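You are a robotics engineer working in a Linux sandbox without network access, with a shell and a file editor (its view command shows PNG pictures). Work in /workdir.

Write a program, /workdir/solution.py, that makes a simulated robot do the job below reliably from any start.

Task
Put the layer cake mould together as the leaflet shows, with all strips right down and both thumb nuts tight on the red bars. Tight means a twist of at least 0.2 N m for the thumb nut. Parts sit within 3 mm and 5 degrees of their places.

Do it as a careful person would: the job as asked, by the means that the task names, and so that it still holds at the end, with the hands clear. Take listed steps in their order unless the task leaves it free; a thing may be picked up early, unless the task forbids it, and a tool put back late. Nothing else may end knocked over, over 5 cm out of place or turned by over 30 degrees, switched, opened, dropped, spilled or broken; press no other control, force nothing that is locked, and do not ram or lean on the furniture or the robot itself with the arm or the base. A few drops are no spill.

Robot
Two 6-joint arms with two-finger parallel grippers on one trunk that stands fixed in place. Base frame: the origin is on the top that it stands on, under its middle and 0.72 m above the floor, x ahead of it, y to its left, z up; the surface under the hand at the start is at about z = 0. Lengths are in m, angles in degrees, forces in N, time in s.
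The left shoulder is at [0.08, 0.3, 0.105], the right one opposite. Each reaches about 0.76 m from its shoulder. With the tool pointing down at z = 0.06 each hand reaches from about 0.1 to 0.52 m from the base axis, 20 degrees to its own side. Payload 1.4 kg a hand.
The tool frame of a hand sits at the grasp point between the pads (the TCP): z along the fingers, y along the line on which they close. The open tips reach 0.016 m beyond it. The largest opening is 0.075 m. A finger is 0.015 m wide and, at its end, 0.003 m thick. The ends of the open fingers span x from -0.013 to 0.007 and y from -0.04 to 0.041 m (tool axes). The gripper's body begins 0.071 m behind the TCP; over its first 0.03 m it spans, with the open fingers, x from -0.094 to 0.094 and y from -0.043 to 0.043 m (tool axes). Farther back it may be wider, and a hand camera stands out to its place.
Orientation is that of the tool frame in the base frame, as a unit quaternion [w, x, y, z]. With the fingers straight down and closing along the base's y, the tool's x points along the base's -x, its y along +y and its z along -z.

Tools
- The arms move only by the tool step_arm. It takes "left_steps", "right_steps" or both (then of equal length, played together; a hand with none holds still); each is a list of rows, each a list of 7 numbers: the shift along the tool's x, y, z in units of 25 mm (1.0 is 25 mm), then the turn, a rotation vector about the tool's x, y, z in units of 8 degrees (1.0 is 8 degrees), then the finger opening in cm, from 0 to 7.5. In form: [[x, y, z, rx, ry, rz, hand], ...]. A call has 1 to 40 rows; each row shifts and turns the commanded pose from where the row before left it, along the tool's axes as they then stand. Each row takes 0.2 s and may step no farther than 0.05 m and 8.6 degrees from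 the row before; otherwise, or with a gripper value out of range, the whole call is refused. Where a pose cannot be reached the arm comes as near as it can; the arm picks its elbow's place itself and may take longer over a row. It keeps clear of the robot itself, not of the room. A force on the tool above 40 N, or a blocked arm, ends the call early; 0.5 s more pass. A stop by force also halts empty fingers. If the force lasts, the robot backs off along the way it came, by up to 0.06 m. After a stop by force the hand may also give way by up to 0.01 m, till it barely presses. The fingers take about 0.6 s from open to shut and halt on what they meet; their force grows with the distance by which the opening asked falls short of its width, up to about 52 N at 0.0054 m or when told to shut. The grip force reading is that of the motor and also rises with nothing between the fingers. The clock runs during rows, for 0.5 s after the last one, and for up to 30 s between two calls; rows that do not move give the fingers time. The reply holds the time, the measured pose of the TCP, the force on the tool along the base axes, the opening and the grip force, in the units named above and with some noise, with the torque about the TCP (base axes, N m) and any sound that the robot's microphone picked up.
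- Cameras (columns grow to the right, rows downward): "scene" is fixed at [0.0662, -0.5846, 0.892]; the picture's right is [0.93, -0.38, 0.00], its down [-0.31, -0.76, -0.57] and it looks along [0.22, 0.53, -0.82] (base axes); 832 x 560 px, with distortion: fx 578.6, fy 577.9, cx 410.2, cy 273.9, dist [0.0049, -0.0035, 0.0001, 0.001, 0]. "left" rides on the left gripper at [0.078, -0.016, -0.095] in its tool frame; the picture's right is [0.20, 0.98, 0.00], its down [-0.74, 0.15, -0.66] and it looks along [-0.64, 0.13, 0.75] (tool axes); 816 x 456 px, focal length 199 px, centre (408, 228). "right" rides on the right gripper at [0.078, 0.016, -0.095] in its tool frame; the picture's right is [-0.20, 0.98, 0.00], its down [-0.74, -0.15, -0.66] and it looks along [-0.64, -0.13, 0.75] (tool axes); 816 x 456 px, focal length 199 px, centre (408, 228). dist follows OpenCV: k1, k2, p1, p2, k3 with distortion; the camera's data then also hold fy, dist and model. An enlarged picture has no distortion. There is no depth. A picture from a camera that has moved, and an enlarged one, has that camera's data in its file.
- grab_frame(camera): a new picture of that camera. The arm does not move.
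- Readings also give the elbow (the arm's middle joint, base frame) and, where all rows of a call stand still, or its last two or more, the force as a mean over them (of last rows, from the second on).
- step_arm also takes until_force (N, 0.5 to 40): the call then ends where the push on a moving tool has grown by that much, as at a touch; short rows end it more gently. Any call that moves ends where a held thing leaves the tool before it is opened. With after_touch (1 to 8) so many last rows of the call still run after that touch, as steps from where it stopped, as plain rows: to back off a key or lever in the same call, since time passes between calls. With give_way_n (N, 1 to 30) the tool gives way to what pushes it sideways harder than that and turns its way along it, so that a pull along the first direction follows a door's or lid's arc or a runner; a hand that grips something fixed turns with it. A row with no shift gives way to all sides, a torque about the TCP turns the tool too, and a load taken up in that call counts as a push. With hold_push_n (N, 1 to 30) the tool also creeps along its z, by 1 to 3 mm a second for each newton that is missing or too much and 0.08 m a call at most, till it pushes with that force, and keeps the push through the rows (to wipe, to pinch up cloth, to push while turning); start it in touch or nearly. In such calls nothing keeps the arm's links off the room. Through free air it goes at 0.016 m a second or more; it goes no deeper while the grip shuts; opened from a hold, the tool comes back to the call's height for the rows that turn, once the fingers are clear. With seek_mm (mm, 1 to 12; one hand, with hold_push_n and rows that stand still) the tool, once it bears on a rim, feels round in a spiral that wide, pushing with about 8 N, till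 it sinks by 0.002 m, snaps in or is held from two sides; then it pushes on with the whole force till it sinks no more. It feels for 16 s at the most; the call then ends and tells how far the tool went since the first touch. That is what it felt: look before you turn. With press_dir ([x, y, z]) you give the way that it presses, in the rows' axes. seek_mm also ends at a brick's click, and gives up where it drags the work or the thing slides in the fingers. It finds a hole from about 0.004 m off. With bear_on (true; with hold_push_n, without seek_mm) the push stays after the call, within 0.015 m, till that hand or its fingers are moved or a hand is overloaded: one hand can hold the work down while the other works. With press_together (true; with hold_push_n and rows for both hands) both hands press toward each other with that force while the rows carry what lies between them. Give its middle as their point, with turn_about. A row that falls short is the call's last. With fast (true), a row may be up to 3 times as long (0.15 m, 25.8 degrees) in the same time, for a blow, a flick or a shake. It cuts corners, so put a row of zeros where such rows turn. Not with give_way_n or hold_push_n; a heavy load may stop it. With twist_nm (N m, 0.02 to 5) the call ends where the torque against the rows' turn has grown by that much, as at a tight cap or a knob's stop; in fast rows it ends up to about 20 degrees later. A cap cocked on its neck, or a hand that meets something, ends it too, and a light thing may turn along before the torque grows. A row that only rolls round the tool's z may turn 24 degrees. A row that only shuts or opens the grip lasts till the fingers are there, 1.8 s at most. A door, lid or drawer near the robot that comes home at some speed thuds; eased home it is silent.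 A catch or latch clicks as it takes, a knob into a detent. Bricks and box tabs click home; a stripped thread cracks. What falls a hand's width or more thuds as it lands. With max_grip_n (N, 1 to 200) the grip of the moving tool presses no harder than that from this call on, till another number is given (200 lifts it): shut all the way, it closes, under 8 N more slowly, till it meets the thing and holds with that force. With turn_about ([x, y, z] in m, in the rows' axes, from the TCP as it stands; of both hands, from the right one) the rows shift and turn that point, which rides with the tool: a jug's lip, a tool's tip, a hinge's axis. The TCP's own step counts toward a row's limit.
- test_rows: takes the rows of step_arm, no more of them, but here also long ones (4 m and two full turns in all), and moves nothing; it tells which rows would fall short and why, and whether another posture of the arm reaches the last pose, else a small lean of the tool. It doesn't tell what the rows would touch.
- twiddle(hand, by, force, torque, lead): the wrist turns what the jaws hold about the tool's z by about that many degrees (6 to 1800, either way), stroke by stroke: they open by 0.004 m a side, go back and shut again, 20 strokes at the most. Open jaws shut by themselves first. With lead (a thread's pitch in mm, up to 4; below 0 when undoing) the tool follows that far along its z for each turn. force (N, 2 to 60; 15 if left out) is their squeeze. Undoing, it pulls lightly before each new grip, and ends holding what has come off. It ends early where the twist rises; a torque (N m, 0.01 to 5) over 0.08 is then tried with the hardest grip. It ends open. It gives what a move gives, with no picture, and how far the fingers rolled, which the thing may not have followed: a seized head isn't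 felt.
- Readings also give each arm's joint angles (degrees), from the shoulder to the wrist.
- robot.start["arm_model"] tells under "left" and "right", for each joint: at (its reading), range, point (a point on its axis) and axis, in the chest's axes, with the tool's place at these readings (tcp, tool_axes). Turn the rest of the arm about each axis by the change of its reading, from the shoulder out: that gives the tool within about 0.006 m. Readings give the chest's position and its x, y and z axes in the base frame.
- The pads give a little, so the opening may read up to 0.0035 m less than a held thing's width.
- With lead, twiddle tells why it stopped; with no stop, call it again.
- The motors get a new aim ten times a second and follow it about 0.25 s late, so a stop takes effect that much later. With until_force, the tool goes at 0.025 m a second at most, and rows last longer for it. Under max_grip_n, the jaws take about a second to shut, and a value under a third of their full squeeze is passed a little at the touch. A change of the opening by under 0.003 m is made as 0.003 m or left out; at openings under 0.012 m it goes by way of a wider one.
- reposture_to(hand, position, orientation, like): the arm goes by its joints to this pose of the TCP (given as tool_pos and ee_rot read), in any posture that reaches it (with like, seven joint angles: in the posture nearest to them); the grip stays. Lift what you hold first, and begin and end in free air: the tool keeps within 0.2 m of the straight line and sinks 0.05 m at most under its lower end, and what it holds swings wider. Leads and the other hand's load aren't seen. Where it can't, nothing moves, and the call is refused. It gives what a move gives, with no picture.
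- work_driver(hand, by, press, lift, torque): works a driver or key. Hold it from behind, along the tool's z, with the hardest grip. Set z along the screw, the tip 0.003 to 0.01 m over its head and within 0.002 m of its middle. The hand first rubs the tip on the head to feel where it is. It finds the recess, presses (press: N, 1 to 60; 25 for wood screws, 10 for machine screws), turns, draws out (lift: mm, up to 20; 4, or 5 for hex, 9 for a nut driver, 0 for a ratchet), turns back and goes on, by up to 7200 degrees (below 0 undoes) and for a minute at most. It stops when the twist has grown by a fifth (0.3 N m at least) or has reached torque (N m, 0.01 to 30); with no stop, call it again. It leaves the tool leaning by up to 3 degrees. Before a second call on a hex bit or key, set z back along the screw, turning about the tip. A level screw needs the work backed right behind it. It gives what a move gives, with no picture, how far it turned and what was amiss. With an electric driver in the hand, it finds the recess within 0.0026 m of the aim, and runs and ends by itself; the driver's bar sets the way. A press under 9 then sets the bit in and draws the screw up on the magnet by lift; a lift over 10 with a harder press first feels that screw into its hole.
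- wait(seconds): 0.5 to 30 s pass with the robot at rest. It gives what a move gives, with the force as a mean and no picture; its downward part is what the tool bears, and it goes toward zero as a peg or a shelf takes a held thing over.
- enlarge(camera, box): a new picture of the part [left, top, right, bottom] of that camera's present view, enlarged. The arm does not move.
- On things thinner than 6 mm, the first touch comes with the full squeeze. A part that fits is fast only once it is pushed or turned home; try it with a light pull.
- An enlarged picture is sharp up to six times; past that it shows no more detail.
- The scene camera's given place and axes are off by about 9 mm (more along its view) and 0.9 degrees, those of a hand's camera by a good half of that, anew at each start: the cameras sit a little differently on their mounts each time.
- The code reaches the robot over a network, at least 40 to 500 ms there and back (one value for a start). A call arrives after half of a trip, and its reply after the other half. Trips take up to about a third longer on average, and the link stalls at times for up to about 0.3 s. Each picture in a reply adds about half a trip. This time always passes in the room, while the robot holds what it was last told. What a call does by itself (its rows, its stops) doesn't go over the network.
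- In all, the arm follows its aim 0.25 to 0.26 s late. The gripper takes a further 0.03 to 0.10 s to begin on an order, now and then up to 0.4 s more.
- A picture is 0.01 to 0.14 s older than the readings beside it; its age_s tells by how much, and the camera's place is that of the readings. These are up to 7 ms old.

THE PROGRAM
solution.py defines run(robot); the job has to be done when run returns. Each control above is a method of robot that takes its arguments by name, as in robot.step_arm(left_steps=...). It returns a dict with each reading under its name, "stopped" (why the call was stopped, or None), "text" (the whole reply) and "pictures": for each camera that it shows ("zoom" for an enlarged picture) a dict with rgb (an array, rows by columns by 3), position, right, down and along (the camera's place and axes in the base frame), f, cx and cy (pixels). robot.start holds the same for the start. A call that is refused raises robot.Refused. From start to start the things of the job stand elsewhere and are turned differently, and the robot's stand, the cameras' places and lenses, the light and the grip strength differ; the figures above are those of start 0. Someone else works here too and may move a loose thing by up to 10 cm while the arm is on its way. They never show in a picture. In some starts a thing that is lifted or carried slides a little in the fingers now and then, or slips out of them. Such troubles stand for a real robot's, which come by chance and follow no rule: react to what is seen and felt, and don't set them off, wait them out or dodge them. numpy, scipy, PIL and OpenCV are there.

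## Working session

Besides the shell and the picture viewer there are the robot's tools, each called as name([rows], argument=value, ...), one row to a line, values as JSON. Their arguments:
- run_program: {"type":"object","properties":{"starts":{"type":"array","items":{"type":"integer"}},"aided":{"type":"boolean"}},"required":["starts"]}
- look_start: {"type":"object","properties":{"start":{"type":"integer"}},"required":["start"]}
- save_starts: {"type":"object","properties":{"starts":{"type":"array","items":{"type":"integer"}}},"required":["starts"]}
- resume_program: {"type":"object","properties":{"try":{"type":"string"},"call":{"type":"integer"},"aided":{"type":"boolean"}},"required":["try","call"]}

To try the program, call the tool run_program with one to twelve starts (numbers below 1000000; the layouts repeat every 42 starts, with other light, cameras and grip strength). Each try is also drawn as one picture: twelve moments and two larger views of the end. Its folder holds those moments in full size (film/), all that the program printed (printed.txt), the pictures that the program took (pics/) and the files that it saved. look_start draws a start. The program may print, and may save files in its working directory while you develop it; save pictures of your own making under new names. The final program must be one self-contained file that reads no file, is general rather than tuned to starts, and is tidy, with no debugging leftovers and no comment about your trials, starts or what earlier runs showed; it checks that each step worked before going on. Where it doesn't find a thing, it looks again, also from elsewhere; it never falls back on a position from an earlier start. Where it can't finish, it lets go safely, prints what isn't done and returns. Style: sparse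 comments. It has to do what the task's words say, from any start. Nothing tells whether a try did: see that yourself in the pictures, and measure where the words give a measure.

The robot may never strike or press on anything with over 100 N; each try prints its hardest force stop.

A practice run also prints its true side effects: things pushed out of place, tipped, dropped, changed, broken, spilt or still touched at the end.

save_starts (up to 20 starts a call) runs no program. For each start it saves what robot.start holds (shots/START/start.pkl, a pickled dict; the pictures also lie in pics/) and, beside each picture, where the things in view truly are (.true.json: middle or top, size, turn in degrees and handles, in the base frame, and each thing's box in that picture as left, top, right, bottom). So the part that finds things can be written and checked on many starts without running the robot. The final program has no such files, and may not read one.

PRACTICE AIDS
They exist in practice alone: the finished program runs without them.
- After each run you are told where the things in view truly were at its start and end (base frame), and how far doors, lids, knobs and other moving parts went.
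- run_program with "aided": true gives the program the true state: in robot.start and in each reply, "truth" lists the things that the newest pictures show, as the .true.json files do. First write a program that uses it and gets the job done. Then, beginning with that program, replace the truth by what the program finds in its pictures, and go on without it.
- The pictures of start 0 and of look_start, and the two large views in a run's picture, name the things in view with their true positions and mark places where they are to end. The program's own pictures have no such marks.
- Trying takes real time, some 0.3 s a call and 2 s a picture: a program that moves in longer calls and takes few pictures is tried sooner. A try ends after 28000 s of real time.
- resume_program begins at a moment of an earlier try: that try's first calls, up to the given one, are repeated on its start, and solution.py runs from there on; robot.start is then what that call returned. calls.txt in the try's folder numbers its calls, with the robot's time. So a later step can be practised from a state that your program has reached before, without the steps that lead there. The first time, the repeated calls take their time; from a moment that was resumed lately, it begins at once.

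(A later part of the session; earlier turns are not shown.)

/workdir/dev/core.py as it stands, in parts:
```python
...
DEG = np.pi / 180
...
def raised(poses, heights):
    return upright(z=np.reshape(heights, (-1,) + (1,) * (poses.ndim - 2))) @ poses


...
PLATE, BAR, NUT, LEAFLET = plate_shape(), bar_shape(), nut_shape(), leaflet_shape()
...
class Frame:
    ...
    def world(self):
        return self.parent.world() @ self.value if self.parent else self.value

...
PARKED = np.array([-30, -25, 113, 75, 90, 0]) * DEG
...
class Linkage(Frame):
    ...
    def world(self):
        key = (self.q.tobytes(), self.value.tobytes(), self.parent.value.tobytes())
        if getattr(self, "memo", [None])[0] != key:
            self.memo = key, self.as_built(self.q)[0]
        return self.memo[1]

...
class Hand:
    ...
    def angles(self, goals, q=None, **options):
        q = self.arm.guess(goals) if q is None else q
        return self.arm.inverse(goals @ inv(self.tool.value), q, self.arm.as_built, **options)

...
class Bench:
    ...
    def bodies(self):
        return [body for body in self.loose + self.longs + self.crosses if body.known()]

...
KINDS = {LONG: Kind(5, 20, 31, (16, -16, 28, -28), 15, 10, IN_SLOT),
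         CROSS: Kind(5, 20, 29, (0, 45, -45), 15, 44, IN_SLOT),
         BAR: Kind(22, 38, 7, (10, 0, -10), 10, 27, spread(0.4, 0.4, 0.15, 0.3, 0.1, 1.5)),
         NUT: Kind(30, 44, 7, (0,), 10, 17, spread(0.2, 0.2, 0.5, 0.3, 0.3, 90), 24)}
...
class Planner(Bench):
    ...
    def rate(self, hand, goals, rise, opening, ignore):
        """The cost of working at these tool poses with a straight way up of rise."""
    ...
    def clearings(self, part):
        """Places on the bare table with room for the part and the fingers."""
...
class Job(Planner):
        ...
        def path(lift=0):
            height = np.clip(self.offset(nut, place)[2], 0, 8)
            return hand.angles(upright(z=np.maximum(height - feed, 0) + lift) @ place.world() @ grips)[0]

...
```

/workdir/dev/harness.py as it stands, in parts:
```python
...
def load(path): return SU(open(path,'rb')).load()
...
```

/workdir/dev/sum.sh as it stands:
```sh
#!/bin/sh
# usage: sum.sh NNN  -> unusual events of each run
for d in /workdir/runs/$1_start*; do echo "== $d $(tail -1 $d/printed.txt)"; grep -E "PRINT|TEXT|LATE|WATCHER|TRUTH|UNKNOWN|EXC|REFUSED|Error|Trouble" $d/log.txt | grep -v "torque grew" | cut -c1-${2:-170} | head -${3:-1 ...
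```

run_program(starts=[14,25,19,27,28,29,30,31,32,33,35,36], aided=true)

```text
start 14: the program ran to its end; ended at 1152 s after 644 calls; force stops 0; side effects: none; picture: runs/036_start14/film.png
truly, at the start (base frame, m): mould base plate middle [0.399, -0.067, 0.039], turned 174.0 degrees; long mould strip middle [0.196, 0.228, 0.031], turned -94.0 degrees; long mould strip middle [0.236, 0.225, 0.031], turned -94.0 degrees; long mould strip middle [0.275, 0.222, 0.031], turned -94.0 degrees; long mould strip middle [0.315, 0.219, 0.031], turned -94.0 degrees; cross mould strip middle [0.204, -0.349, 0.029], turned -80.0 degrees; cross mould strip middle [0.243, -0.342, 0.029], turned -80.0 degrees; cross mould strip middle [0.282, -0.335, 0.029], turned -80.0 degrees; clamp bar middle [0.38, -0.319, 0.008], turned -104.0 degrees; clamp bar middle [0.475, -0.285, 0.008], turned -83.0 degrees; thumb nut middle [0.405, 0.073, 0.008], turned -81.0 degrees; thumb nut middle [0.505, 0.093, 0.008], turned 65.0 degrees; long strip holder middle [0.255, 0.224, 0.011], turned -94.0 degrees; cross strip holder middle [0.243, -0.342, 0.011], turned -80.0 degrees; sieve middle [0.67, -0.49, 0.046], turned -100.0 degrees; leaflet middle [0.68, -0.066, 0.133], turned -86.0 degrees
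truly, at the end (base frame, m): mould base plate middle [0.398, -0.068, 0.039], turned 174.0 degrees; long mould strip middle [0.39, -0.135, 0.031], turned 174.0 degrees; long mould strip middle [0.404, -0.001, 0.031], turned -6.0 degrees; long mould strip middle [0.395, -0.09, 0.031], turned -6.0 degrees; long mould strip middle [0.4, -0.046, 0.031], turned -6.0 degrees; cross mould strip middle [0.342, -0.062, 0.033], turned 84.0 degrees; cross mould strip middle [0.397, -0.068, 0.033], turned 84.0 degrees; cross mould strip middle [0.452, -0.074, 0.033], turned 84.0 degrees; clamp bar middle [0.485, -0.077, 0.055], turned -96.0 degrees; clamp bar middle [0.311, -0.058, 0.055], turned -96.0 degrees; thumb nut middle [0.485, -0.078, 0.071], turned -76.0 degrees; thumb nut middle [0.31, -0.058, 0.071], turned 148.0 degrees; cross strip holder middle [0.243, -0.342, 0.011], turned -80.0 degrees; long strip holder middle [0.255, 0.224, 0.011], turned -94.0 degrees
calls 643 pics 183 clock 1152.2 real 2567 cpu 185

start 25: the program ran to its end; ended at 457 s after 296 calls; force stops 0; side effects: none; picture: runs/036_start25/film.png
truly, at the start (base frame, m): mould base plate middle [0.404, 0.039, 0.039], turned -164.0 degrees; long mould strip middle [0.162, 0.365, 0.031], turned -99.0 degrees; long mould strip middle [0.201, 0.358, 0.031], turned -99.0 degrees; long mould strip middle [0.241, 0.352, 0.031], turned -99.0 degrees; long mould strip middle [0.28, 0.345, 0.031], turned -99.0 degrees; cross mould strip middle [0.141, -0.218, 0.029], turned -92.0 degrees; cross mould strip middle [0.181, -0.219, 0.029], turned -92.0 degrees; cross mould strip middle [0.221, -0.22, 0.029], turned -92.0 degrees; clamp bar middle [0.317, -0.238, 0.008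], turned -88.0 degrees; clamp bar middle [0.4, -0.208, 0.008], turned -62.0 degrees; thumb nut middle [0.485, 0.279, 0.008], turned 172.0 degrees; thumb nut middle [0.366, 0.228, 0.008], turned -122.0 degrees; long strip holder middle [0.221, 0.355, 0.011], turned -99.0 degrees; cross strip holder middle [0.181, -0.219, 0.011], turned -92.0 degrees; sieve middle [0.67, -0.39, 0.046], turned -100.0 degrees; leaflet middle [0.68, 0.074, 0.133], turned -90.0 degrees
truly, at the end (base frame, m): mould base plate middle [0.404, 0.039, 0.039], turned -164.0 degrees; long mould strip middle [0.423, -0.025, 0.031], turned 16.0 degrees; long mould strip middle [0.201, 0.358, 0.031], turned -99.0 degrees; long mould strip middle [0.241, 0.352, 0.031], turned -99.0 degrees; long mould strip middle [0.263, 0.337, 0.024], turned -99.0 degrees; cross mould strip middle [0.141, -0.218, 0.029], turned -92.0 degrees; cross mould strip middle [0.181, -0.219, 0.029], turned -92.0 degrees; cross mould strip middle [0.221, -0.22, 0.029], turned -92.0 degrees; clamp bar middle [0.317, -0.238, 0.008], turned -88.0 degrees; clamp bar middle [0.4, -0.208, 0.008], turned -62.0 degrees; thumb nut middle [0.485, 0.279, 0.008], turned 172.0 degrees; thumb nut middle [0.366, 0.228, 0.008], turned -122.0 degrees; long strip holder middle [0.221, 0.355, 0.011], turned -99.0 degrees; cross strip holder middle [0.181, -0.219, 0.011], turned -92.0 degrees
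calls 295 pics 83 clock 457.1 real 787 cpu 124

start 19: the program ran to its end; ended at 1078 s after 606 calls; force stops 0; side effects: none; picture: runs/036_start19/film.png
truly, at the start (base frame, m): mould base plate middle [0.371, -0.098, 0.039], turned -115.0 degrees; long mould strip middle [0.266, 0.184, 0.031], turned -80.0 degrees; long mould strip middle [0.305, 0.191, 0.031], turned -80.0 degrees; long mould strip middle [0.345, 0.198, 0.031], turned -80.0 degrees; long mould strip middle [0.384, 0.204, 0.031], turned -80.0 degrees; cross mould strip middle [0.25, -0.414, 0.029], turned -82.0 degrees; cross mould strip middle [0.29, -0.409, 0.029], turned -82.0 degrees; cross mould strip middle [0.33, -0.403, 0.029], turned -82.0 degrees; clamp bar middle [0.405, -0.369, 0.008], turned -90.0 degrees; clamp bar middle [0.481, -0.378, 0.008], turned 81.0 degrees; thumb nut middle [0.515, 0.109, 0.008], turned 56.0 degrees; thumb nut middle [0.518, 0.207, 0.008], turned -87.0 degrees; long strip holder middle [0.325, 0.194, 0.011], turned -80.0 degrees; cross strip holder middle [0.29, -0.409, 0.011], turned -82.0 degrees; leaflet middle [0.678, -0.095, 0.133], turned -86.0 degrees; sieve middle [0.67, -0.54, 0.046], turned -100.0 degrees
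truly, at the end (base frame, m): mould base plate middle [0.369, -0.099, 0.039], turned -115.0 degrees; long mould strip middle [0.43, -0.128, 0.031], turned -116.0 degrees; long mould strip middle [0.39, -0.109, 0.031], turned 64.0 degrees; long mould strip middle [0.349, -0.089, 0.031], turned -116.0 degrees; long mould strip middle [0.309, -0.069, 0.031], turned -116.0 degrees; cross mould strip middle [0.346, -0.148, 0.033], turned -26.0 degrees; cross mould strip middle [0.393, -0.049, 0.033], turned -26.0 degrees; cross mould strip middle [0.369, -0.099, 0.033], turned -26.0 degrees; clamp bar middle [0.332, -0.178, 0.055], turned -27.0 degrees; clamp bar middle [0.408, -0.019, 0.055], turned -26.0 degrees; thumb nut middle [0.332, -0.178, 0.071], turned -71.0 degrees; thumb nut middle [0.407, -0.019, 0.071], turned 10.0 degrees; cross strip holder middle [0.29, -0.409, 0.011], turned -82.0 degrees; long strip holder middle [0.325, 0.194, 0.011], turned -80.0 degrees
calls 606 pics 173 clock 1077.9 real 2411 cpu 196

start 27: the program ran to its end; ended at 1129 s after 687 calls; force stops 0; side effects: none; picture: runs/036_start27/film.png
truly, at the start (base frame, m): mould base plate middle [0.337, 0.083, 0.039], turned -6.0 degrees; long mould strip middle [0.238, 0.33, 0.031], turned -80.0 degrees; long mould strip middle [0.278, 0.337, 0.031], turned -80.0 degrees; long mould strip middle [0.317, 0.344, 0.031], turned -80.0 degrees; long mould strip middle [0.357, 0.351, 0.031], turned -80.0 degrees; cross mould strip middle [0.168, -0.157, 0.029], turned -84.0 degrees; cross mould strip middle [0.208, -0.153, 0.029], turned -84.0 degrees; cross mould strip middle [0.248, -0.148, 0.029], turned -84.0 degrees; clamp bar middle [0.371, -0.17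, 0.008], turned 121.0 degrees; clamp bar middle [0.479, -0.275, 0.008], turned 68.0 degrees; thumb nut middle [0.515, 0.097, 0.008], turned 47.0 degrees; thumb nut middle [0.525, 0.332, 0.008], turned 99.0 degrees; long strip holder middle [0.298, 0.341, 0.011], turned -80.0 degrees; cross strip holder middle [0.208, -0.153, 0.011], turned -84.0 degrees; sieve middle [0.67, -0.39, 0.046], turned -100.0 degrees; leaflet middle [0.671, 0.03, 0.133], turned -93.0 degrees
truly, at the end (base frame, m): mould base plate middle [0.337, 0.083, 0.039], turned -6.0 degrees; long mould strip middle [0.338, 0.105, 0.031], turned -6.0 degrees; long mould strip middle [0.343, 0.15, 0.031], turned -6.0 degrees; long mould strip middle [0.334, 0.061, 0.031], turned -6.0 degrees; long mould strip middle [0.329, 0.016, 0.031], turned -6.0 degrees; cross mould strip middle [0.336, 0.083, 0.033], turned -96.0 degrees; cross mould strip middle [0.391, 0.078, 0.033], turned -96.0 degrees; cross mould strip middle [0.281, 0.089, 0.033], turned -96.0 degrees; clamp bar middle [0.249, 0.092, 0.055], turned -96.0 degrees; clamp bar middle [0.425, 0.074, 0.055], turned 84.0 degrees; thumb nut middle [0.424, 0.074, 0.071], turned -46.0 degrees; thumb nut middle [0.249, 0.092, 0.071], turned 26.0 degrees; long strip holder middle [0.297, 0.34, 0.011], turned -80.0 degrees; cross strip holder middle [0.208, -0.153, 0.011], turned -84.0 degrees
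calls 687 pics 210 clock 1129.0 real 2609 cpu 239

start 28: the program ran to its end; ended at 1057 s after 596 calls; force stops 0; side effects: none; picture: runs/036_start28/film.png
truly, at the start (base frame, m): mould base plate middle [0.32, -0.059, 0.039], turned 111.0 degrees; long mould strip middle [0.203, 0.241, 0.031], turned -65.0 degrees; long mould strip middle [0.24, 0.258, 0.031], turned -65.0 degrees; long mould strip middle [0.276, 0.274, 0.031], turned -65.0 degrees; long mould strip middle [0.312, 0.291, 0.031], turned -65.0 degrees; cross mould strip middle [0.235, -0.309, 0.029], turned -112.0 degrees; cross mould strip middle [0.272, -0.324, 0.029], turned -112.0 degrees; cross mould strip middle [0.309, -0.339, 0.029], turned -112.0 degrees; clamp bar middle [0.456, -0.382, 0.008], turned -157.0 degrees; clamp bar middle [0.511, -0.21, 0.008], turned -67.0 degrees; thumb nut middle [0.512, 0.0, 0.008], turned -21.0 degrees; thumb nut middle [0.439, 0.16, 0.008], turned 32.0 degrees; cross strip holder middle [0.272, -0.324, 0.011], turned -112.0 degrees; long strip holder middle [0.258, 0.266, 0.011], turned -65.0 degrees; sieve middle [0.67, -0.49, 0.046], turned -100.0 degrees; leaflet middle [0.674, 0.032, 0.133], turned -92.0 degrees
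truly, at the end (base frame, m): mould base plate middle [0.32, -0.059, 0.039], turned 111.0 degrees; long mould strip middle [0.257, -0.082, 0.031], turned -69.0 degrees; long mould strip middle [0.299, -0.066, 0.031], turned -69.0 degrees; long mould strip middle [0.341, -0.051, 0.031], turned -69.0 degrees; long mould strip middle [0.383, -0.035, 0.031], turned -69.0 degrees; cross mould strip middle [0.3, -0.007, 0.033], turned -159.0 degrees; cross mould strip middle [0.319, -0.058, 0.033], turned -159.0 degrees; cross mould strip middle [0.339, -0.11, 0.033], turned -159.0 degrees; clamp bar middle [0.351, -0.141, 0.055], turned -160.0 degrees; clamp bar middle [0.29, 0.024, 0.055], turned 21.0 degrees; thumb nut middle [0.351, -0.141, 0.071], turned -57.0 degrees; thumb nut middle [0.289, 0.023, 0.071], turned -18.0 degrees; cross strip holder middle [0.272, -0.324, 0.011], turned -112.0 degrees; long strip holder middle [0.258, 0.266, 0.011], turned -65.0 degrees
calls 596 pics 181 clock 1057.0 real 2383 cpu 199

start 29: the program ran to its end; ended at 720 s after 381 calls; force stops 0; side effects: none; picture: runs/036_start29/film.png
truly, at the start (base frame, m): mould base plate middle [0.358, -0.092, 0.039], turned 75.0 degrees; long mould strip middle [0.236, 0.226, 0.031], turned -89.0 degrees; long mould strip middle [0.276, 0.227, 0.031], turned -89.0 degrees; long mould strip middle [0.316, 0.227, 0.031], turned -89.0 degrees; long mould strip middle [0.356, 0.228, 0.031], turned -89.0 degrees; cross mould strip middle [0.215, -0.374, 0.029], turned -96.0 degrees; cross mould strip middle [0.255, -0.378, 0.029], turned -96.0 degrees; cross mould strip middle [0.295, -0.382, 0.029], turned -96.0 degrees; clamp bar middle [0.394, -0.379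, 0.008], turned -94.0 degrees; clamp bar middle [0.453, -0.4, 0.008], turned -89.0 degrees; thumb nut middle [0.535, -0.106, 0.008], turned -121.0 degrees; thumb nut middle [0.536, -0.031, 0.008], turned -98.0 degrees; long strip holder middle [0.296, 0.227, 0.011], turned -89.0 degrees; cross strip holder middle [0.255, -0.378, 0.011], turned -96.0 degrees; leaflet middle [0.682, -0.093, 0.133], turned -87.0 degrees; sieve middle [0.67, -0.54, 0.046], turned -100.0 degrees
truly, at the end (base frame, m): mould base plate middle [0.357, -0.092, 0.039], turned 75.0 degrees; long mould strip middle [0.379, -0.097, 0.031], turned 75.0 degrees; long mould strip middle [0.292, -0.073, 0.031], turned -105.0 degrees; long mould strip middle [0.422, -0.109, 0.031], turned 75.0 degrees; long mould strip middle [0.336, -0.085, 0.031], turned -105.0 degrees; cross mould strip middle [0.358, -0.091, 0.033], turned -15.0 degrees; cross mould strip middle [0.372, -0.038, 0.033], turned -15.0 degrees; cross mould strip middle [0.343, -0.145, 0.033], turned -15.0 degrees; clamp bar middle [0.379, -0.007, 0.055], turned -15.0 degrees; clamp bar middle [0.333, -0.177, 0.055], turned -15.0 degrees; thumb nut middle [0.535, -0.106, 0.008], turned -121.0 degrees; thumb nut middle [0.536, -0.031, 0.008], turned -98.0 degrees; cross strip holder middle [0.255, -0.378, 0.011], turned -96.0 degrees; long strip holder middle [0.296, 0.227, 0.011], turned -89.0 degrees
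calls 379 pics 123 clock 719.7 real 1386 cpu 202

start 30: the program ran to its end; ended at 1022 s after 678 calls; force stops 0; side effects: none; picture: runs/036_start30/film.png
truly, at the start (base frame, m): mould base plate middle [0.192, 0.044, 0.039], turned -8.0 degrees; long mould strip middle [0.183, 0.348, 0.031], turned -86.0 degrees; long mould strip middle [0.223, 0.35, 0.031], turned -86.0 degrees; long mould strip middle [0.263, 0.353, 0.031], turned -86.0 degrees; long mould strip middle [0.303, 0.356, 0.031], turned -86.0 degrees; cross mould strip middle [0.191, -0.168, 0.029], turned -121.0 degrees; cross mould strip middle [0.225, -0.189, 0.029], turned -121.0 degrees; cross mould strip middle [0.26, -0.209, 0.029], turned -121.0 degrees; clamp bar middle [0.426, -0.028, 0.008], turned -44.0 degrees; clamp bar middle [0.46, -0.184, 0.008], turned 64.0 degrees; thumb nut middle [0.448, 0.162, 0.008], turned 77.0 degrees; thumb nut middle [0.353, 0.194, 0.008], turned -3.0 degrees; long strip holder middle [0.243, 0.352, 0.011], turned -86.0 degrees; cross strip holder middle [0.225, -0.189, 0.011], turned -121.0 degrees; sieve middle [0.67, -0.39, 0.046], turned -100.0 degrees; leaflet middle [0.685, 0.027, 0.133], turned -88.0 degrees
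truly, at the end (base frame, m): mould base plate middle [0.191, 0.044, 0.039], turned -8.0 degrees; long mould strip middle [0.181, -0.023, 0.031], turned 172.0 degrees; long mould strip middle [0.2, 0.11, 0.031], turned 172.0 degrees; long mould strip middle [0.194, 0.066, 0.031], turned -8.0 degrees; long mould strip middle [0.187, 0.022, 0.031], turned 172.0 degrees; cross mould strip middle [0.136, 0.051, 0.033], turned -98.0 degrees; cross mould strip middle [0.245, 0.036, 0.033], turned -98.0 degrees; cross mould strip middle [0.191, 0.044, 0.033], turned -98.0 degrees; clamp bar middle [0.105, 0.057, 0.055], turned -98.0 degrees; clamp bar middle [0.278, 0.031, 0.055], turned 81.0 degrees; thumb nut middle [0.104, 0.056, 0.071], turned 132.0 degrees; thumb nut middle [0.278, 0.031, 0.071], turned -98.0 degrees; long strip holder middle [0.243, 0.352, 0.011], turned -86.0 degrees; cross strip holder middle [0.225, -0.189, 0.011], turned -121.0 degrees
calls 678 pics 193 clock 1022.2 real 2374 cpu 166

start 31: the program ran to its end; ended at 1065 s after 583 calls; force stops 0; side effects: none; picture: runs/036_start31/film.png
truly, at the start (base frame, m): mould base plate middle [0.333, 0.051, 0.039], turned 176.0 degrees; long mould strip middle [0.209, 0.315, 0.031], turned -103.0 degrees; long mould strip middle [0.248, 0.306, 0.031], turned -103.0 degrees; long mould strip middle [0.287, 0.297, 0.031], turned -103.0 degrees; long mould strip middle [0.326, 0.288, 0.031], turned -103.0 degrees; cross mould strip middle [0.154, -0.191, 0.029], turned -101.0 degrees; cross mould strip middle [0.193, -0.198, 0.029], turned -101.0 degrees; cross mould strip middle [0.233, -0.206, 0.029], turned -101.0 degrees; clamp bar middle [0.398, -0.281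, 0.008], turned 98.0 degrees; clamp bar middle [0.462, -0.322, 0.008], turned -87.0 degrees; thumb nut middle [0.408, 0.262, 0.008], turned 101.0 degrees; thumb nut middle [0.545, 0.152, 0.008], turned 14.0 degrees; long strip holder middle [0.268, 0.301, 0.011], turned -103.0 degrees; cross strip holder middle [0.193, -0.198, 0.011], turned -101.0 degrees; sieve middle [0.67, -0.39, 0.046], turned -100.0 degrees; leaflet middle [0.694, 0.067, 0.133], turned -89.0 degrees
truly, at the end (base frame, m): mould base plate middle [0.332, 0.052, 0.039], turned 176.0 degrees; long mould strip middle [0.333, 0.074, 0.031], turned 176.0 degrees; long mould strip middle [0.326, -0.016, 0.031], turned 176.0 degrees; long mould strip middle [0.336, 0.119, 0.031], turned -4.0 degrees; long mould strip middle [0.329, 0.029, 0.031], turned -4.0 degrees; cross mould strip middle [0.386, 0.048, 0.033], turned -94.0 degrees; cross mould strip middle [0.276, 0.055, 0.033], turned -94.0 degrees; cross mould strip middle [0.331, 0.051, 0.033], turned -94.0 degrees; clamp bar middle [0.243, 0.058, 0.055], turned -94.0 degrees; clamp bar middle [0.419, 0.046, 0.055], turned 86.0 degrees; thumb nut middle [0.244, 0.058, 0.071], turned -18.0 degrees; thumb nut middle [0.42, 0.046, 0.071], turned -179.0 degrees; long strip holder middle [0.267, 0.301, 0.011], turned -103.0 degrees; cross strip holder middle [0.193, -0.198, 0.011], turned -101.0 degrees
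calls 583 pics 169 clock 1065.1 real 2381 cpu 147

start 32: the program ran to its end; ended at 1076 s after 594 calls; force stops 0; side effects: none; picture: runs/036_start32/film.png
truly, at the start (base frame, m): mould base plate middle [0.399, 0.051, 0.039], turned 121.0 degrees; long mould strip middle [0.238, 0.375, 0.031], turned -108.0 degrees; long mould strip middle [0.276, 0.363, 0.031], turned -108.0 degrees; long mould strip middle [0.314, 0.35, 0.031], turned -108.0 degrees; cross mould strip middle [0.114, -0.136, 0.029], turned -79.0 degrees; cross mould strip middle [0.153, -0.128, 0.029], turned -79.0 degrees; cross mould strip middle [0.192, -0.121, 0.029], turned -79.0 degrees; clamp bar middle [0.378, -0.243, 0.008], turned -91.0 degrees; clamp bar middle [0.46, -0.222, 0.008], turned -113.0 degrees; thumb nut middle [0.468, 0.263, 0.008], turned -41.0 degrees; thumb nut middle [0.425, 0.396, 0.008], turned -56.0 degrees; long strip holder middle [0.257, 0.369, 0.011], turned -108.0 degrees; sieve middle [0.67, -0.39, 0.046], turned -100.0 degrees; leaflet middle [0.666, 0.145, 0.133], turned -92.0 degrees; cross strip holder middle [0.153, -0.128, 0.011], turned -79.0 degrees
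truly, at the end (base frame, m): mould base plate middle [0.399, 0.051, 0.039], turned 120.0 degrees; long mould strip middle [0.38, 0.039, 0.031], turned 120.0 degrees; long mould strip middle [0.457, 0.085, 0.031], turned 120.0 degrees; long mould strip middle [0.419, 0.062, 0.031], turned 120.0 degrees; long mould strip middle [0.341, 0.017, 0.031], turned 120.0 degrees; cross mould strip middle [0.427, 0.004, 0.033], turned -150.0 degrees; cross mould strip middle [0.371, 0.098, 0.033], turned 30.0 degrees; cross mould strip middle [0.399, 0.051, 0.033], turned 30.0 degrees; clamp bar middle [0.355, 0.126, 0.055], turned -150.0 degrees; clamp bar middle [0.443, -0.025, 0.055], turned -150.0 degrees; thumb nut middle [0.355, 0.127, 0.071], turned 66.0 degrees; thumb nut middle [0.443, -0.025, 0.071], turned 156.0 degrees; long strip holder middle [0.256, 0.369, 0.011], turned -108.0 degrees; cross strip holder middle [0.153, -0.128, 0.011], turned -79.0 degrees
calls 594 pics 177 clock 1076.0 real 2392 cpu 170

start 33: the program ran to its end; ended at 1150 s after 620 calls; force stops 0; side effects: none; picture: runs/036_start33/film.png
truly, at the start (base frame, m): mould base plate middle [0.308, -0.109, 0.039], turned 21.0 degrees; long mould strip middle [0.204, 0.147, 0.031], turned -68.0 degrees; long mould strip middle [0.241, 0.162, 0.031], turned -68.0 degrees; long mould strip middle [0.278, 0.177, 0.031], turned -68.0 degrees; long mould strip middle [0.315, 0.192, 0.031], turned -68.0 degrees; cross mould strip middle [0.255, -0.374, 0.029], turned -97.0 degrees; cross mould strip middle [0.294, -0.379, 0.029], turned -97.0 degrees; cross mould strip middle [0.334, -0.384, 0.029], turned -97.0 degrees; clamp bar middle [0.406, -0.367,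 0.008], turned -90.0 degrees; clamp bar middle [0.502, -0.324, 0.008], turned -92.0 degrees; thumb nut middle [0.495, -0.008, 0.008], turned 54.0 degrees; thumb nut middle [0.452, 0.15, 0.008], turned 161.0 degrees; cross strip holder middle [0.294, -0.379, 0.011], turned -97.0 degrees; long strip holder middle [0.26, 0.17, 0.011], turned -68.0 degrees; sieve middle [0.67, -0.54, 0.046], turned -100.0 degrees; leaflet middle [0.657, -0.022, 0.133], turned -93.0 degrees
truly, at the end (base frame, m): mould base plate middle [0.307, -0.107, 0.039], turned 20.0 degrees; long mould strip middle [0.314, -0.129, 0.031], turned -160.0 degrees; long mould strip middle [0.329, -0.171, 0.031], turned -160.0 degrees; long mould strip middle [0.284, -0.044, 0.031], turned 20.0 degrees; long mould strip middle [0.299, -0.086, 0.031], turned -160.0 degrees; cross mould strip middle [0.255, -0.126, 0.033], turned 110.0 degrees; cross mould strip middle [0.358, -0.088, 0.033], turned 110.0 degrees; cross mould strip middle [0.306, -0.108, 0.033], turned 110.0 degrees; clamp bar middle [0.389, -0.077, 0.055], turned 110.0 degrees; clamp bar middle [0.224, -0.138, 0.055], turned 109.0 degrees; thumb nut middle [0.39, -0.077, 0.071], turned -15.0 degrees; thumb nut middle [0.224, -0.137, 0.071], turned 113.0 degrees; cross strip holder middle [0.294, -0.379, 0.011], turned -97.0 degrees; long strip holder middle [0.26, 0.17, 0.011], turned -68.0 degrees
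calls 620 pics 185 clock 1150.1 real 2583 cpu 188

start 35: the program ran to its end; ended at 997 s after 586 calls; force stops 0; side effects: none; picture: runs/036_start35/film.png
truly, at the start (base frame, m): mould base plate middle [0.316, -0.067, 0.039], turned 11.0 degrees; long mould strip middle [0.223, 0.233, 0.031], turned -79.0 degrees; long mould strip middle [0.262, 0.241, 0.031], turned -79.0 degrees; long mould strip middle [0.302, 0.249, 0.031], turned -79.0 degrees; long mould strip middle [0.341, 0.257, 0.031], turned -79.0 degrees; cross mould strip middle [0.167, -0.35, 0.029], turned -73.0 degrees; cross mould strip middle [0.205, -0.338, 0.029], turned -73.0 degrees; cross mould strip middle [0.243, -0.326, 0.029], turned -73.0 degrees; clamp bar middle [0.388, -0.356, 0.008], turned -108.0 degrees; clamp bar middle [0.492, -0.37, 0.008], turned 117.0 degrees; thumb nut middle [0.505, 0.059, 0.008], turned 88.0 degrees; thumb nut middle [0.419, 0.15, 0.008], turned 68.0 degrees; long strip holder middle [0.282, 0.245, 0.011], turned -79.0 degrees; cross strip holder middle [0.205, -0.338, 0.011], turned -73.0 degrees; sieve middle [0.67, -0.49, 0.046], turned -100.0 degrees; leaflet middle [0.664, -0.015, 0.133], turned -82.0 degrees
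truly, at the end (base frame, m): mould base plate middle [0.315, -0.067, 0.039], turned 11.0 degrees; long mould strip middle [0.311, -0.045, 0.031], turned 11.0 degrees; long mould strip middle [0.319, -0.089, 0.031], turned -169.0 degrees; long mould strip middle [0.327, -0.133, 0.031], turned 11.0 degrees; long mould strip middle [0.302, 0.0, 0.031], turned 11.0 degrees; cross mould strip middle [0.369, -0.056, 0.033], turned -79.0 degrees; cross mould strip middle [0.315, -0.067, 0.033], turned 101.0 degrees; cross mould strip middle [0.261, -0.077, 0.033], turned 101.0 degrees; clamp bar middle [0.401, -0.05, 0.055], turned 101.0 degrees; clamp bar middle [0.228, -0.084, 0.055], turned -79.0 degrees; thumb nut middle [0.402, -0.05, 0.071], turned 39.0 degrees; thumb nut middle [0.229, -0.083, 0.071], turned 159.0 degrees; cross strip holder middle [0.204, -0.338, 0.011], turned -73.0 degrees; long strip holder middle [0.282, 0.245, 0.011], turned -79.0 degrees
calls 585 pics 172 clock 997.2 real 2246 cpu 152

start 36: the program ran to its end; ended at 907 s after 554 calls; force stops 0; side effects: none; picture: runs/036_start36/film.png
truly, at the start (base frame, m): mould base plate middle [0.401, 0.117, 0.039], turned -38.0 degrees; long mould strip middle [0.42, 0.47, 0.031], turned -146.0 degrees; long mould strip middle [0.442, 0.437, 0.031], turned -146.0 degrees; long mould strip middle [0.465, 0.404, 0.031], turned -146.0 degrees; long mould strip middle [0.487, 0.371, 0.031], turned -146.0 degrees; cross mould strip middle [0.151, 0.042, 0.029], turned -140.0 degrees; cross mould strip middle [0.176, 0.012, 0.029], turned -140.0 degrees; cross mould strip middle [0.202, -0.019, 0.029], turned -140.0 degrees; clamp bar middle [0.231, -0.172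, 0.008], turned -131.0 degrees; clamp bar middle [0.318, -0.198, 0.008], turned 47.0 degrees; thumb nut middle [0.617, 0.205, 0.008], turned -14.0 degrees; thumb nut middle [0.628, 0.368, 0.008], turned -165.0 degrees; sieve middle [0.339, -0.396, 0.046], turned -145.0 degrees; long strip holder middle [0.453, 0.42, 0.011], turned -146.0 degrees; leaflet middle [0.652, -0.08, 0.133], turned -139.0 degrees; cross strip holder middle [0.176, 0.012, 0.011], turned -140.0 degrees
truly, at the end (base frame, m): mould base plate middle [0.402, 0.118, 0.039], turned -39.0 degrees; long mould strip middle [0.42, 0.47, 0.031], turned -146.0 degrees; long mould strip middle [0.443, 0.171, 0.031], turned 141.0 degrees; long mould strip middle [0.387, 0.1, 0.031], turned 141.0 degrees; long mould strip middle [0.415, 0.136, 0.031], turned 141.0 degrees; cross mould strip middle [0.151, 0.042, 0.029], turned -140.0 degrees; cross mould strip middle [0.176, 0.012, 0.029], turned -140.0 degrees; cross mould strip middle [0.202, -0.019, 0.029], turned -140.0 degrees; clamp bar middle [0.231, -0.172, 0.008], turned -131.0 degrees; clamp bar middle [0.318, -0.198, 0.008], turned 47.0 degrees; thumb nut middle [0.617, 0.205, 0.008], turned -14.0 degrees; thumb nut middle [0.628, 0.368, 0.008], turned -165.0 degrees; sieve middle [0.339, -0.396, 0.046], turned -145.0 degrees; long strip holder middle [0.453, 0.42, 0.011], turned -146.0 degrees; cross strip holder middle [0.176, 0.012, 0.011], turned -140.0 degrees
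calls 554 pics 184 clock 907.4 real 1842 cpu 342
```

```bash
cd /workdir/dev; ./sum.sh 036 190 22
```

```text
== /workdir/runs/036_start14 calls 643 pics 183 clock 1152.2 real 2567 cpu 185
[ 279  447.6] TRUTH moved clamp bar [ 355. -411.    8.] -103.0 0 was [array([ 380., -319.,    8.]), array([ 475., -285.,    8.])]
[ 279  447.6] PRINT Once more: the clamp bar is not where it was
[ 529  906.2] PRINT Once more: the thumb nut has slid in the fingers
[ 534  912.6] PRINT Once more: the left arm was held up
[ 537  916.5] PRINT Once more: the left arm was held up
[ 540  920.4] REFUSED reposture_to it found no way there; nothing moved
== /workdir/runs/036_start19 calls 606 pics 173 clock 1077.9 real 2411 cpu 196
[ 176  291.2] PRINT Once more: the cross strip is not where it was
[ 440  768.5] TEXT step_arm stopped in row 26 (right hand): the held thing left the tool; the commanded pose is now the measured one []
== /workdir/runs/036_start25 calls 295 pics 83 clock 457.1 real 787 cpu 124
[  50   82.8] REFUSED reposture_to it found no way there; nothing moved
[  87  150.1] TEXT step_arm stopped in row 5 (left hand): the held thing left the tool; the commanded pose is now the measured one []
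[  87  150.1] PRINT Once more: stopped in row 5 (left hand): the held thing left the tool; the commanded pose is now the measured one
[ 151  244.5] PRINT Once more: the long strip is not to be found
[ 214  341.6] PRINT Once more: the long strip is not to be found
[ 268  422.6] PRINT Once more: the long strip is not where it was
[ 276  432.5] PRINT Once more: the long strip is not where it was
[ 284  442.5] PRINT Once more: the long strip is not where it was
[ 292  452.1] PRINT Giving up: the long strip is not where it was
[ 295  457.1] PRINT Not done: 3 of the 4 long strips.
[ 295  457.1] PRINT Not done: 3 of the 3 cross strips.
[ 295  457.1] PRINT Not done: 2 of the 2 clamp bars.
[ 295  457.1] PRINT Not done: 2 of the 2 thumb nuts.
== /workdir/runs/036_start27 calls 687 pics 210 clock 1129.0 real 2609 cpu 239
[ 458  671.9] LATE [-2.92  1.47 -3.57 -0.59 -0.6   0.22]
== /workdir/runs/036_start28 calls 596 pics 181 clock 1057.0 real 2383 cpu 199
== /workdir/runs/036_start29 calls 379 pics 123 clock 719.7 real 1386 cpu 202
[  50   89.1] REFUSED reposture_to it found no way there; nothing moved
[  83  147.0] REFUSED reposture_to it found no way there; nothing moved
[  90  158.3] PRINT Once more: the long strip has slid in the fingers
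[ 362  618.1] PRINT Once more: no hand can bring a thumb nut to its place
[ 364  632.2] PRINT Once more: no hand can bring a thumb nut to its place
[ 366  644.1] PRINT Once more: no hand can bring a thumb nut to its place
[ 368  657.5] PRINT Once more: no hand can bring a thumb nut to its place
[ 370  674.9] PRINT Once more: no hand can bring a thumb nut to its place
[ 372  688.8] PRINT Once more: no hand can bring a thumb nut to its place
[ 374  703.1] PRINT Giving up: no hand can bring a thumb nut to its place
[ 379  719.7] PRINT Not done: 2 of the 2 thumb nuts.
== /workdir/runs/036_start30 calls 678 pics 193 clock 1022.2 real 2374 cpu 166
== /workdir/runs/036_start31 calls 583 pics 169 clock 1065.1 real 2381 cpu 147
== /workdir/runs/036_start32 calls 594 pics 177 clock 1076.0 real 2392 cpu 170
[ 174  286.8] TEXT step_arm None ["right hand out of reach, approached as far as the arm can: row 4 (row 4: the arm would meet the robot's body; short by 0.003 m and 0.0 degrees)"]
== /workdir/runs/036_start33 calls 620 pics 185 clock 1150.1 real 2583 cpu 188
[ 131  219.6] PRINT Once more: the left arm was held up
[ 144  237.6] PRINT Once more: the left arm was held up
[ 157  255.8] PRINT Once more: the left arm was held up
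== /workdir/runs/036_start35 calls 585 pics 172 clock 997.2 real 2246 cpu 152
[  50   79.6] REFUSED reposture_to it found no way there; nothing moved
[ 127  193.9] PRINT Once more: the left arm was held up
== /workdir/runs/036_start36 calls 554 pics 184 clock 907.4 real 1842 cpu 342
[  82  128.7] PRINT Once more: the long strip is not where it was
[ 339  563.2] PRINT Once more: the long strip does not stay in its place
[ 349  579.0] PRINT Once more: the long strip is not where it was
[ 357  588.4] PRINT Once more: the long strip is not where it was
[ 365  597.6] PRINT Once more: the long strip is not where it was
[ 405  657.0] PRINT Once more: the base plate is not where it was
[ 541  883.5] PRINT Once more: the long strip does not stay in its place
[ 551  903.2] PRINT Giving up: the long strip is not where it was
[ 554  907.4] PRINT Not done: 2 of the 4 long strips.
[ 554  907.4] PRINT Not done: 3 of the 3 cross strips.
[ 554  907.4] PRINT Not done: 2 of the 2 clamp bars.
[ 554  907.4] PRINT Not done: 2 of the 2 thumb nuts.
```

```bash
cd /workdir/runs/036_start36; grep -E "plan|seen|released|PRINT|at |offsets|CONFIRM-NOT" log.txt | cut -c1-210 | head -70
```

```text
[  39   53.8] at base plate [402.91 113.78   0.3 ] yaw -39.2 truth ([0.401, 0.117, 0.039], -38.0)
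[  39   53.8] at long strip holder [458.45 415.56   0.14] yaw 33.9 truth ([0.453, 0.42, 0.011], -146.0)
[  39   53.8] at cross strip holder [176.88  11.24  -0.09] yaw 39.0 truth ([0.176, 0.012, 0.011], -140.0)
[  39   53.8] at clamp bar [ 229.06 -173.75   -0.07] yaw 48.5 truth ([0.231, -0.172, 0.008], -131.0)
[  39   53.8] at clamp bar [ 315.8  -200.14    0.05] yaw 45.9 truth ([0.318, -0.198, 0.008], 47.0)
[  39   53.8] at thumb nut [632.72 361.19  -0.16] yaw 41.6 truth ([0.628, 0.368, 0.008], -165.0)
[  39   53.8] at thumb nut [618.76 198.41  -0.18] yaw 27.2 truth ([0.617, 0.205, 0.008], -14.0)
[  39   53.8] at leaflet [600.2    3.96  -0.  ] yaw -52.0 truth None
[  39   53.8] left offsets [ 1.56 -0.16 -0.2  -1.75  2.68 -1.59  0.    0.32  0.28  0.08 -0.    0.  ] base [-1.96 -1.63  0.33  0.42 -0.66 -0.  ] mount [ 2.31 -2.98  3.35  0.25  0.11  0.05]
[  39   53.8] right offsets [-0.85 -0.61  1.73  0.75 -0.98  0.41  0.    0.64 -0.46  1.12  0.    0.  ] base [ 4.18 -0.59  0.29 -0.08 -0.83  0.  ] mount [-1.2   0.1   2.21  0.56 -0.04  0.22]
[  39   53.8] plan long strip 0.90 left lean 5 [-17.63   0.    43.91] to base plate [ 0.  22.5  9. ]
[  39   53.8] plan long strip 0.90 left lean 5 [-17.63   0.    43.91] to base plate [ 0.  22.5  9. ]
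[  69  107.7] seen long strip off [-0.45  0.31 -0.23 -0.05  0.02  0.  ] F [ 6.  -2.1  7. ] gap 3.9 truth [0.415, 0.135, 0.031] 141.0 0 [0.009, 0.053]
[  74  115.6] released long strip off [-0.78  6.06 -0.08  7.44  0.01 -0.02] F [-0.5 -0.3 -3.3] gap 19.9 truth [0.415, 0.135, 0.031] 141.0 0 [0.009, 0.053]
[  74  115.6] plan long strip 0.59 left lean 5 [14.37 -0.   43.91] to base plate [ 0.  22.5  9. ]
[  82  128.7] PRINT Once more: the long strip is not where it was
[  84  131.3] plan long strip 1.37 left lean 0 [-28.5   0.   44. ] to base plate [ 0.  22.5  9. ]
[ 110  172.2] seen long strip off [-0.51  0.59 -0.29  0.13 -0.24  0.11] F [-1.1  1.4  5.9] gap 3.9 truth [0.415, 0.136, 0.032] 141.0 0 [0.009, 0.055]
[ 115  181.2] released long strip off [-0.41  5.4  -0.35  6.81 -0.04 -0.16] F [-1.3  0.9 -3. ] gap 19.9 truth [0.415, 0.135, 0.031] 141.0 0 [0.009, 0.053]
[ 115  181.2] plan long strip 1.37 left lean 0 [-28.5   0.   44. ] to base plate [ 0.  22.5  9. ]
[ 143  228.0] seen long strip off [-0.43  0.79 -0.33  0.27 -0.05  0.14] F [ 4.7 -3.7  6.5] gap 4.2 truth [0.415, 0.135, 0.032] 141.0 0 [0.009, 0.054]
[ 148  236.9] released long strip off [-0.42  5.38 -0.28  6.73  0.09 -0.12] F [-0.7  0.1 -3.3] gap 20.2 truth [0.415, 0.136, 0.031] 141.0 0 [0.009, 0.053]
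[ 148  236.9] plan long strip 1.37 left lean 0 [-28.5   0.   44. ] to base plate [ 0.  22.5  9. ]
[ 175  281.5] seen long strip off [-0.3   0.28  0.26  0.1   0.04  0.08] F [ 7.  -2.6  7.8] gap 4.2 truth [0.415, 0.135, 0.031] 141.0 0 [0.009, 0.054]
[ 180  289.2] released long strip off [-0.48  0.29  0.03  0.29  0.08 -0.07] F [ 2.8 -0.7 -0.3] gap 20.2 truth [0.415, 0.136, 0.031] 141.0 0 [0.009, 0.053]
[ 180  289.2] plan long strip 0.86 left lean 5 [-17.63   0.    43.91] to base plate [  0.  -22.5   9. ]
[ 180  289.2] plan long strip 0.86 left lean 5 [-17.63   0.    43.91] to base plate [  0.  -22.5   9. ]
[ 207  341.8]   CONFIRM-NOT right base plate blur 1.0 sup 0.39 chi 5 moved [-0.  0. -0. -0. -0. -0.] b0.38/481 l0.41/170
[ 207  341.8] seen long strip off [-0.11  0.07  0.01  0.21  0.18  0.02] F [ 4.2 -2.2  7.9] gap 3.9 truth [0.387, 0.1, 0.031] 141.0 0 [0.009, 0.053]
[ 212  346.6] released long strip off [-0.39 -0.02 -0.02  0.06  0.11  0.04] F [-1.4  0.5 -3. ] gap 19.9 truth [0.387, 0.1, 0.031] 141.0 0 [0.009, 0.053]
[ 212  346.6] plan long strip 0.77 left lean 5 [-17.63   0.    43.91] to base plate [ 0.  67.5  9. ]
[ 212  346.6] plan long strip 0.77 left lean 5 [-17.63   0.    43.91] to base plate [ 0.  67.5  9. ]
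[ 239  393.9] seen long strip off [0.   0.42 0.23 0.29 0.09 0.1 ] F [ 5.7 -2.5  6.8] gap 3.9 truth [0.444, 0.17, 0.031] 141.0 0 [0.009, 0.054]
[ 244  402.8] released long strip off [-1.73  5.54 -0.78  6.98  2.18  0.29] F [-1.5  0.7 -2.2] gap 19.9 truth [0.443, 0.17, 0.031] 141.0 0 [0.009, 0.053]
[ 244  402.8] plan long strip 0.78 left lean 5 [-17.63   0.    43.91] to base plate [ 0.  67.5  9. ]
[ 270  446.7] seen long strip off [-0.19  0.55 -0.52  0.31  0.1  -0.01] F [ 7.3 -2.7  7.9] gap 3.9 truth [0.443, 0.17, 0.031] 141.0 0 [0.009, 0.053]
[ 275  454.5] released long strip off [-2.1   5.82  0.42  7.35  1.47  0.09] F [-1.3  0.1 -2.2] gap 19.9 truth [0.443, 0.171, 0.031] 141.0 0 [0.009, 0.053]
[ 275  454.5] plan long strip 0.79 left lean 5 [-17.63   0.    43.91] to base plate [ 0.  67.5  9. ]
[ 301  497.6] seen long strip off [ 0.06  0.33 -0.06  0.27 -0.11  0.03] F [ 7.2 -2.7  8.7] gap 3.9 truth [0.443, 0.17, 0.032] 141.0 0 [0.009, 0.054]
[ 306  505.4] released long strip off [-0.93  5.27 -0.61  6.57  0.67  0.11] F [-1.3  0.5 -1.8] gap 19.9 truth [0.443, 0.17, 0.031] 141.0 0 [0.009, 0.053]
[ 306  505.4] plan long strip 0.79 left lean 5 [-17.63   0.    43.91] to base plate [ 0.  67.5  9. ]
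[ 334  553.5] seen long strip off [-0.31  0.48 -0.71  0.24  0.08  0.02] F [ 7.8 -3.3  8.8] gap 3.9 truth [0.443, 0.17, 0.031] 141.0 0 [0.009, 0.053]
[ 339  563.2] released long strip off [-2.33  6.05 -1.14  7.33  2.35  0.26] F [-1.1 -1.5 -2.7] gap 19.9 truth [0.443, 0.171, 0.031] 141.0 0 [0.009, 0.053]
[ 339  563.2] PRINT Once more: the long strip does not stay in its place
[ 341  569.8] plan long strip 1.74 left lean 10 [25.25 -0.   43.72] to base plate [ 0.  67.5  9. ]
[ 349  579.0] PRINT Once more: the long strip is not where it was
[ 351  581.8] plan long strip 4.28 left lean 20 [-32.92   0.    43.04] to base plate [ 0.  67.5  9. ]
[ 357  588.4] PRINT Once more: the long strip is not where it was
[ 359  591.0] plan long strip 5.25 left lean 10 [25.25 -0.   43.72] to base plate [ 0.  67.5  9. ]
[ 365  597.6] PRINT Once more: the long strip is not where it was
[ 367  600.1] plan long strip 6.94 left lean 0 [-28.5   0.   44. ] to base plate [ 0.  67.5  9. ]
[ 392  636.2] seen long strip off [-0.68  0.52 -0.34  0.12  0.25  0.09] F [ 2.9 -2.1  6.3] gap 4.2 truth [0.443, 0.171, 0.031] 141.0 0 [0.009, 0.053]
[ 397  644.4] released long strip off [-1.97  5.    0.12  6.29  1.4   0.05] F [-1.7  0.  -2.3] gap 20.2 truth [0.443, 0.171, 0.031] 141.0 0 [0.009, 0.053]
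[ 397  644.4] plan long strip 6.92 left lean 35 [ 8.13 -0.   41.36] to base plate [ 0.  67.5  9. ]
[ 405  657.0]   CONFIRM-NOT left base plate blur 11.8 sup 0.46 chi 19 moved [-0.  0.  0.  0.  0. -0.] b0.65/316 l0.47/189 l0.35/185 l0.32/153
[ 405  657.0]   CONFIRM-NOT left base plate blur 208.0 sup 0.13 chi 9 moved [-0.  0.  0.  0.  0. -0.] b0.18/362 l0.12/196 l0.08/192 l0.13/149
[ 405  657.0] PRINT Once more: the base plate is not where it was
[ 417  671.8] plan long strip 7.10 left lean 0 [-28.5   0.   44. ] to base plate [ 0.  67.5  9. ]
[ 441  713.9] seen long strip off [-0.78  0.23 -0.2   0.11  0.03  0.12] F [1.5 0.1 4.3] gap 4.2 truth [0.443, 0.171, 0.031] 141.0 1 [0.009, 0.054]
[ 446  722.5] released long strip off [-2.14  5.55 -0.15  6.91  1.46  0.16] F [-1.7  0.4 -2.6] gap 20.2 truth [0.443, 0.171, 0.031] 141.0 0 [0.009, 0.053]
[ 446  722.5] plan long strip 7.04 left lean 0 [-28.5   0.   44. ] to base plate [ 0.  67.5  9. ]
[ 472  768.7] seen long strip off [-0.63  0.52 -0.73  0.05  0.19  0.16] F [ 8.4 -2.4  8.2] gap 4.2 truth [0.443, 0.171, 0.031] 141.0 0 [0.009, 0.053]
[ 477  776.6] released long strip off [-2.38  5.1  -1.4   6.14  2.49  0.25] F [ 3.7 -1.7 -0.7] gap 20.2 truth [0.443, 0.171, 0.031] 141.0 0 [0.009, 0.053]
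[ 477  776.6] plan long strip 7.03 left lean 0 [-28.5   0.   44. ] to base plate [ 0.  67.5  9. ]
[ 505  825.0] seen long strip off [-0.81  0.63 -0.14  0.34 -0.03  0.1 ] F [ 8.  -2.8  7.9] gap 4.2 truth [0.443, 0.171, 0.032] 141.0 0 [0.009, 0.054]
[ 510  834.7] released long strip off [-2.63  5.88 -0.95  6.97  2.51  0.28] F [ 6.7 -2.   0.2] gap 20.2 truth [0.443, 0.171, 0.031] 141.0 0 [0.009, 0.053]
[ 510  834.7] plan long strip 7.06 left lean 0 [-28.5   0.   44. ] to base plate [ 0.  67.5  9. ]
[ 536  875.8] seen long strip off [-0.66  0.52 -0.27  0.08  0.1   0.18] F [ 7.4 -2.5  8.7] gap 4.2 truth [0.443, 0.171, 0.031] 141.0 0 [0.009, 0.054]
[ 541  883.5] released long strip off [-2.04  4.92 -0.49  6.28  1.71  0.13] F [-6.2  2.2 -3.7] gap 20.2 truth [0.443, 0.171, 0.031] 141.0 0 [0.009, 0.053]
[ 541  883.5] PRINT Once more: the long strip does not stay in its place
```

```bash
cd /workdir/runs/036_start29; grep -E " at |offsets" log.txt | cut -c1-230; ls *.pkl | tail -8 | head -3; cat > /workdir/tmp/s4.py <<'E'
import sys; sys.path.insert(0,'/workdir/dev')
import harness as H
from core import *
np.set_printoptions(precision=1,suppress=True,linewidth=220)
B=H.load('/workdir/runs/036_start29/state0362.pkl');k=KINDS[NUT]
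print('leaflet',B.leaflet.world()[:3,3],np.arctan2(B.leaflet.value[1,0],B.leaflet.value[0,0])/DEG,B.leaflet_likeness)
for p in B.nuts:
    print(p.world()[:3,3])
    for h in B.hands:
        goals=p.world()@k.turns[:,None]@k.grips
        q,miss=h.angles(raised(goals,(0,10)));fine=(miss<.3).all(0)
        room=B.room(h,q[0],44,[p,B.plate],beside=PARKED);wide=B.room(h,q[0],44,set(B.bodies())-{B.leaflet},-99,beside=PARKED)
        print(h.side,'fine',fine.sum(0),'\n room',np.where(fine,room,-99).max(0),'\n wide',np.where(fine,wide,-99).max(0),'\n rate',B.rate(h,goals,10,44,[p,B.plate]).min(0))
for pl in B.places[NUT]:
    for h in B.hands: print(pl.world()[:3,3],h.side,B.rate(h,pl.world()@k.turns[:,None]@k.grips,17,44,[B.plate]).min(0))
print(len(B.clearings(B.nuts[0])))
E
python /workdir/tmp/s4.py
```

```text
[  39   64.1] at base plate [352.99 -95.2    0.42] yaw 74.1 truth ([0.358, -0.092, 0.039], 75.0)
[  39   64.1] at long strip holder [295.5  223.82   0.1 ] yaw -90.2 truth ([0.296, 0.227, 0.011], -89.0)
[  39   64.1] at cross strip holder [ 247.17 -381.15   -0.2 ] yaw 83.5 truth ([0.255, -0.378, 0.011], -96.0)
[  39   64.1] at clamp bar [ 386.67 -382.76    0.12] yaw 85.2 truth ([0.394, -0.379, 0.008], -94.0)
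[  39   64.1] at clamp bar [ 445.3  -404.47    0.09] yaw -89.2 truth ([0.453, -0.4, 0.008], -89.0)
[  39   64.1] at thumb nut [531.85 -35.96  -0.22] yaw -28.0 truth ([0.536, -0.031, 0.008], -98.0)
[  39   64.1] at thumb nut [ 529.7  -110.72   -0.29] yaw 10.2 truth ([0.535, -0.106, 0.008], -121.0)
[  39   64.1] at leaflet [ 577.37 -108.82    0.  ] yaw 1.2 truth None
[  39   64.1] left offsets [ 0.89 -0.21  0.78 -0.36  1.45  1.63  0.    0.07  0.03  0.43 -0.    0.  ] base [-1.11 -2.74 -0.88 -0.28 -0.53 -0.  ] mount [-4.16  1.18  0.36 -0.2   0.11  0.14]
[  39   64.1] right offsets [-1.33  0.6   0.2   1.4  -0.1   0.96  0.    0.07 -0.13  0.95  0.    0.  ] base [-1.21 -0.14 -2.   -0.51 -1.25  0.01] mount [-2.2   4.48  0.64  0.27 -0.17  0.15]
state0291.pkl
state0327.pkl
state0362.pkl
leaflet [ 577.4 -108.8    0. ] 1.198139173809196 1.8082386363636362
[538.6 -37.8  -0.2]
left fine [6 3 0 0 0 0 0 0 0 0 0 0 0 0 0] 
 room [  1.8   0.2 -99.  -99.  -99.  -99.  -99.  -99.  -99.  -99.  -99.  -99.  -99.  -99.  -99. ] 
 wide [ 24.    0.2 -99.  -99.  -99.  -99.  -99.  -99.  -99.  -99.  -99.  -99.  -99.  -99.  -99. ] 
 rate [inf inf inf inf inf inf inf inf inf inf inf inf inf inf inf]
right fine [8 8 6 0 0 0 0 0 0 0 1 1 1 1 1] 
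 room [  1.8   2.2   0.  -99.  -99.  -99.  -99.  -99.  -99.  -99.  -12.3 -15.9 -17.9 -18.4 -18.8] 
 wide [ 24.   14.8   6.3 -99.  -99.  -99.  -99.  -99.  -99.  -99.  -12.3 -15.9 -17.9 -18.4 -18.8] 
 rate [inf inf inf inf inf inf inf inf inf inf inf inf inf inf inf]
[ 536.5 -112.5   -0.3]
left fine [0 0 0 0 0 0 0 0 0 0 0 0 0 0 0] 
 room [-99. -99. -99. -99. -99. -99. -99. -99. -99. -99. -99. -99. -99. -99. -99.] 
 wide [-99. -99. -99. -99. -99. -99. -99. -99. -99. -99. -99. -99. -99. -99. -99.] 
 rate [inf inf inf inf inf inf inf inf inf inf inf inf inf inf inf]
right fine [11 10 10 10  8  0  0  1  3  3  3  3  3  3  3] 
 room [  1.7   2.1   2.5   2.8   0.  -99.  -99.    1.4   4.6   0.    0.   -1.2  -2.5  -1.4  -6.7] 
 wide [ 23.5  14.3   5.9   3.2   0.  -99.  -99.    1.4   7.8  12.3  14.9  17.4  17.8  17.9  18.1] 
 rate [inf inf inf inf inf inf inf inf inf inf inf inf inf inf inf]
[ 331.8 -176.8   63.2] left [0.4 0.9 inf inf inf inf inf inf inf inf inf inf 3.4 1.7 1.3]
[ 331.8 -176.8   63.2] right [0.2 0.2 0.2 0.2 0.2 0.2 0.2 0.2 0.2 0.2 0.2 0.2 0.2 0.3 0.3]
[379.1  -7.3  63.1] left [0.2 0.2 0.2 0.2 0.2 0.5 inf 1.6 1.  0.5 0.3 0.3 0.3 0.4 0.4]
[379.1  -7.3  63.1] right [0.2 0.2 0.2 0.2 0.2 0.4 1.6 1.1 0.7 0.3 0.2 0.2 0.2 0.2 0.2]
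2
```

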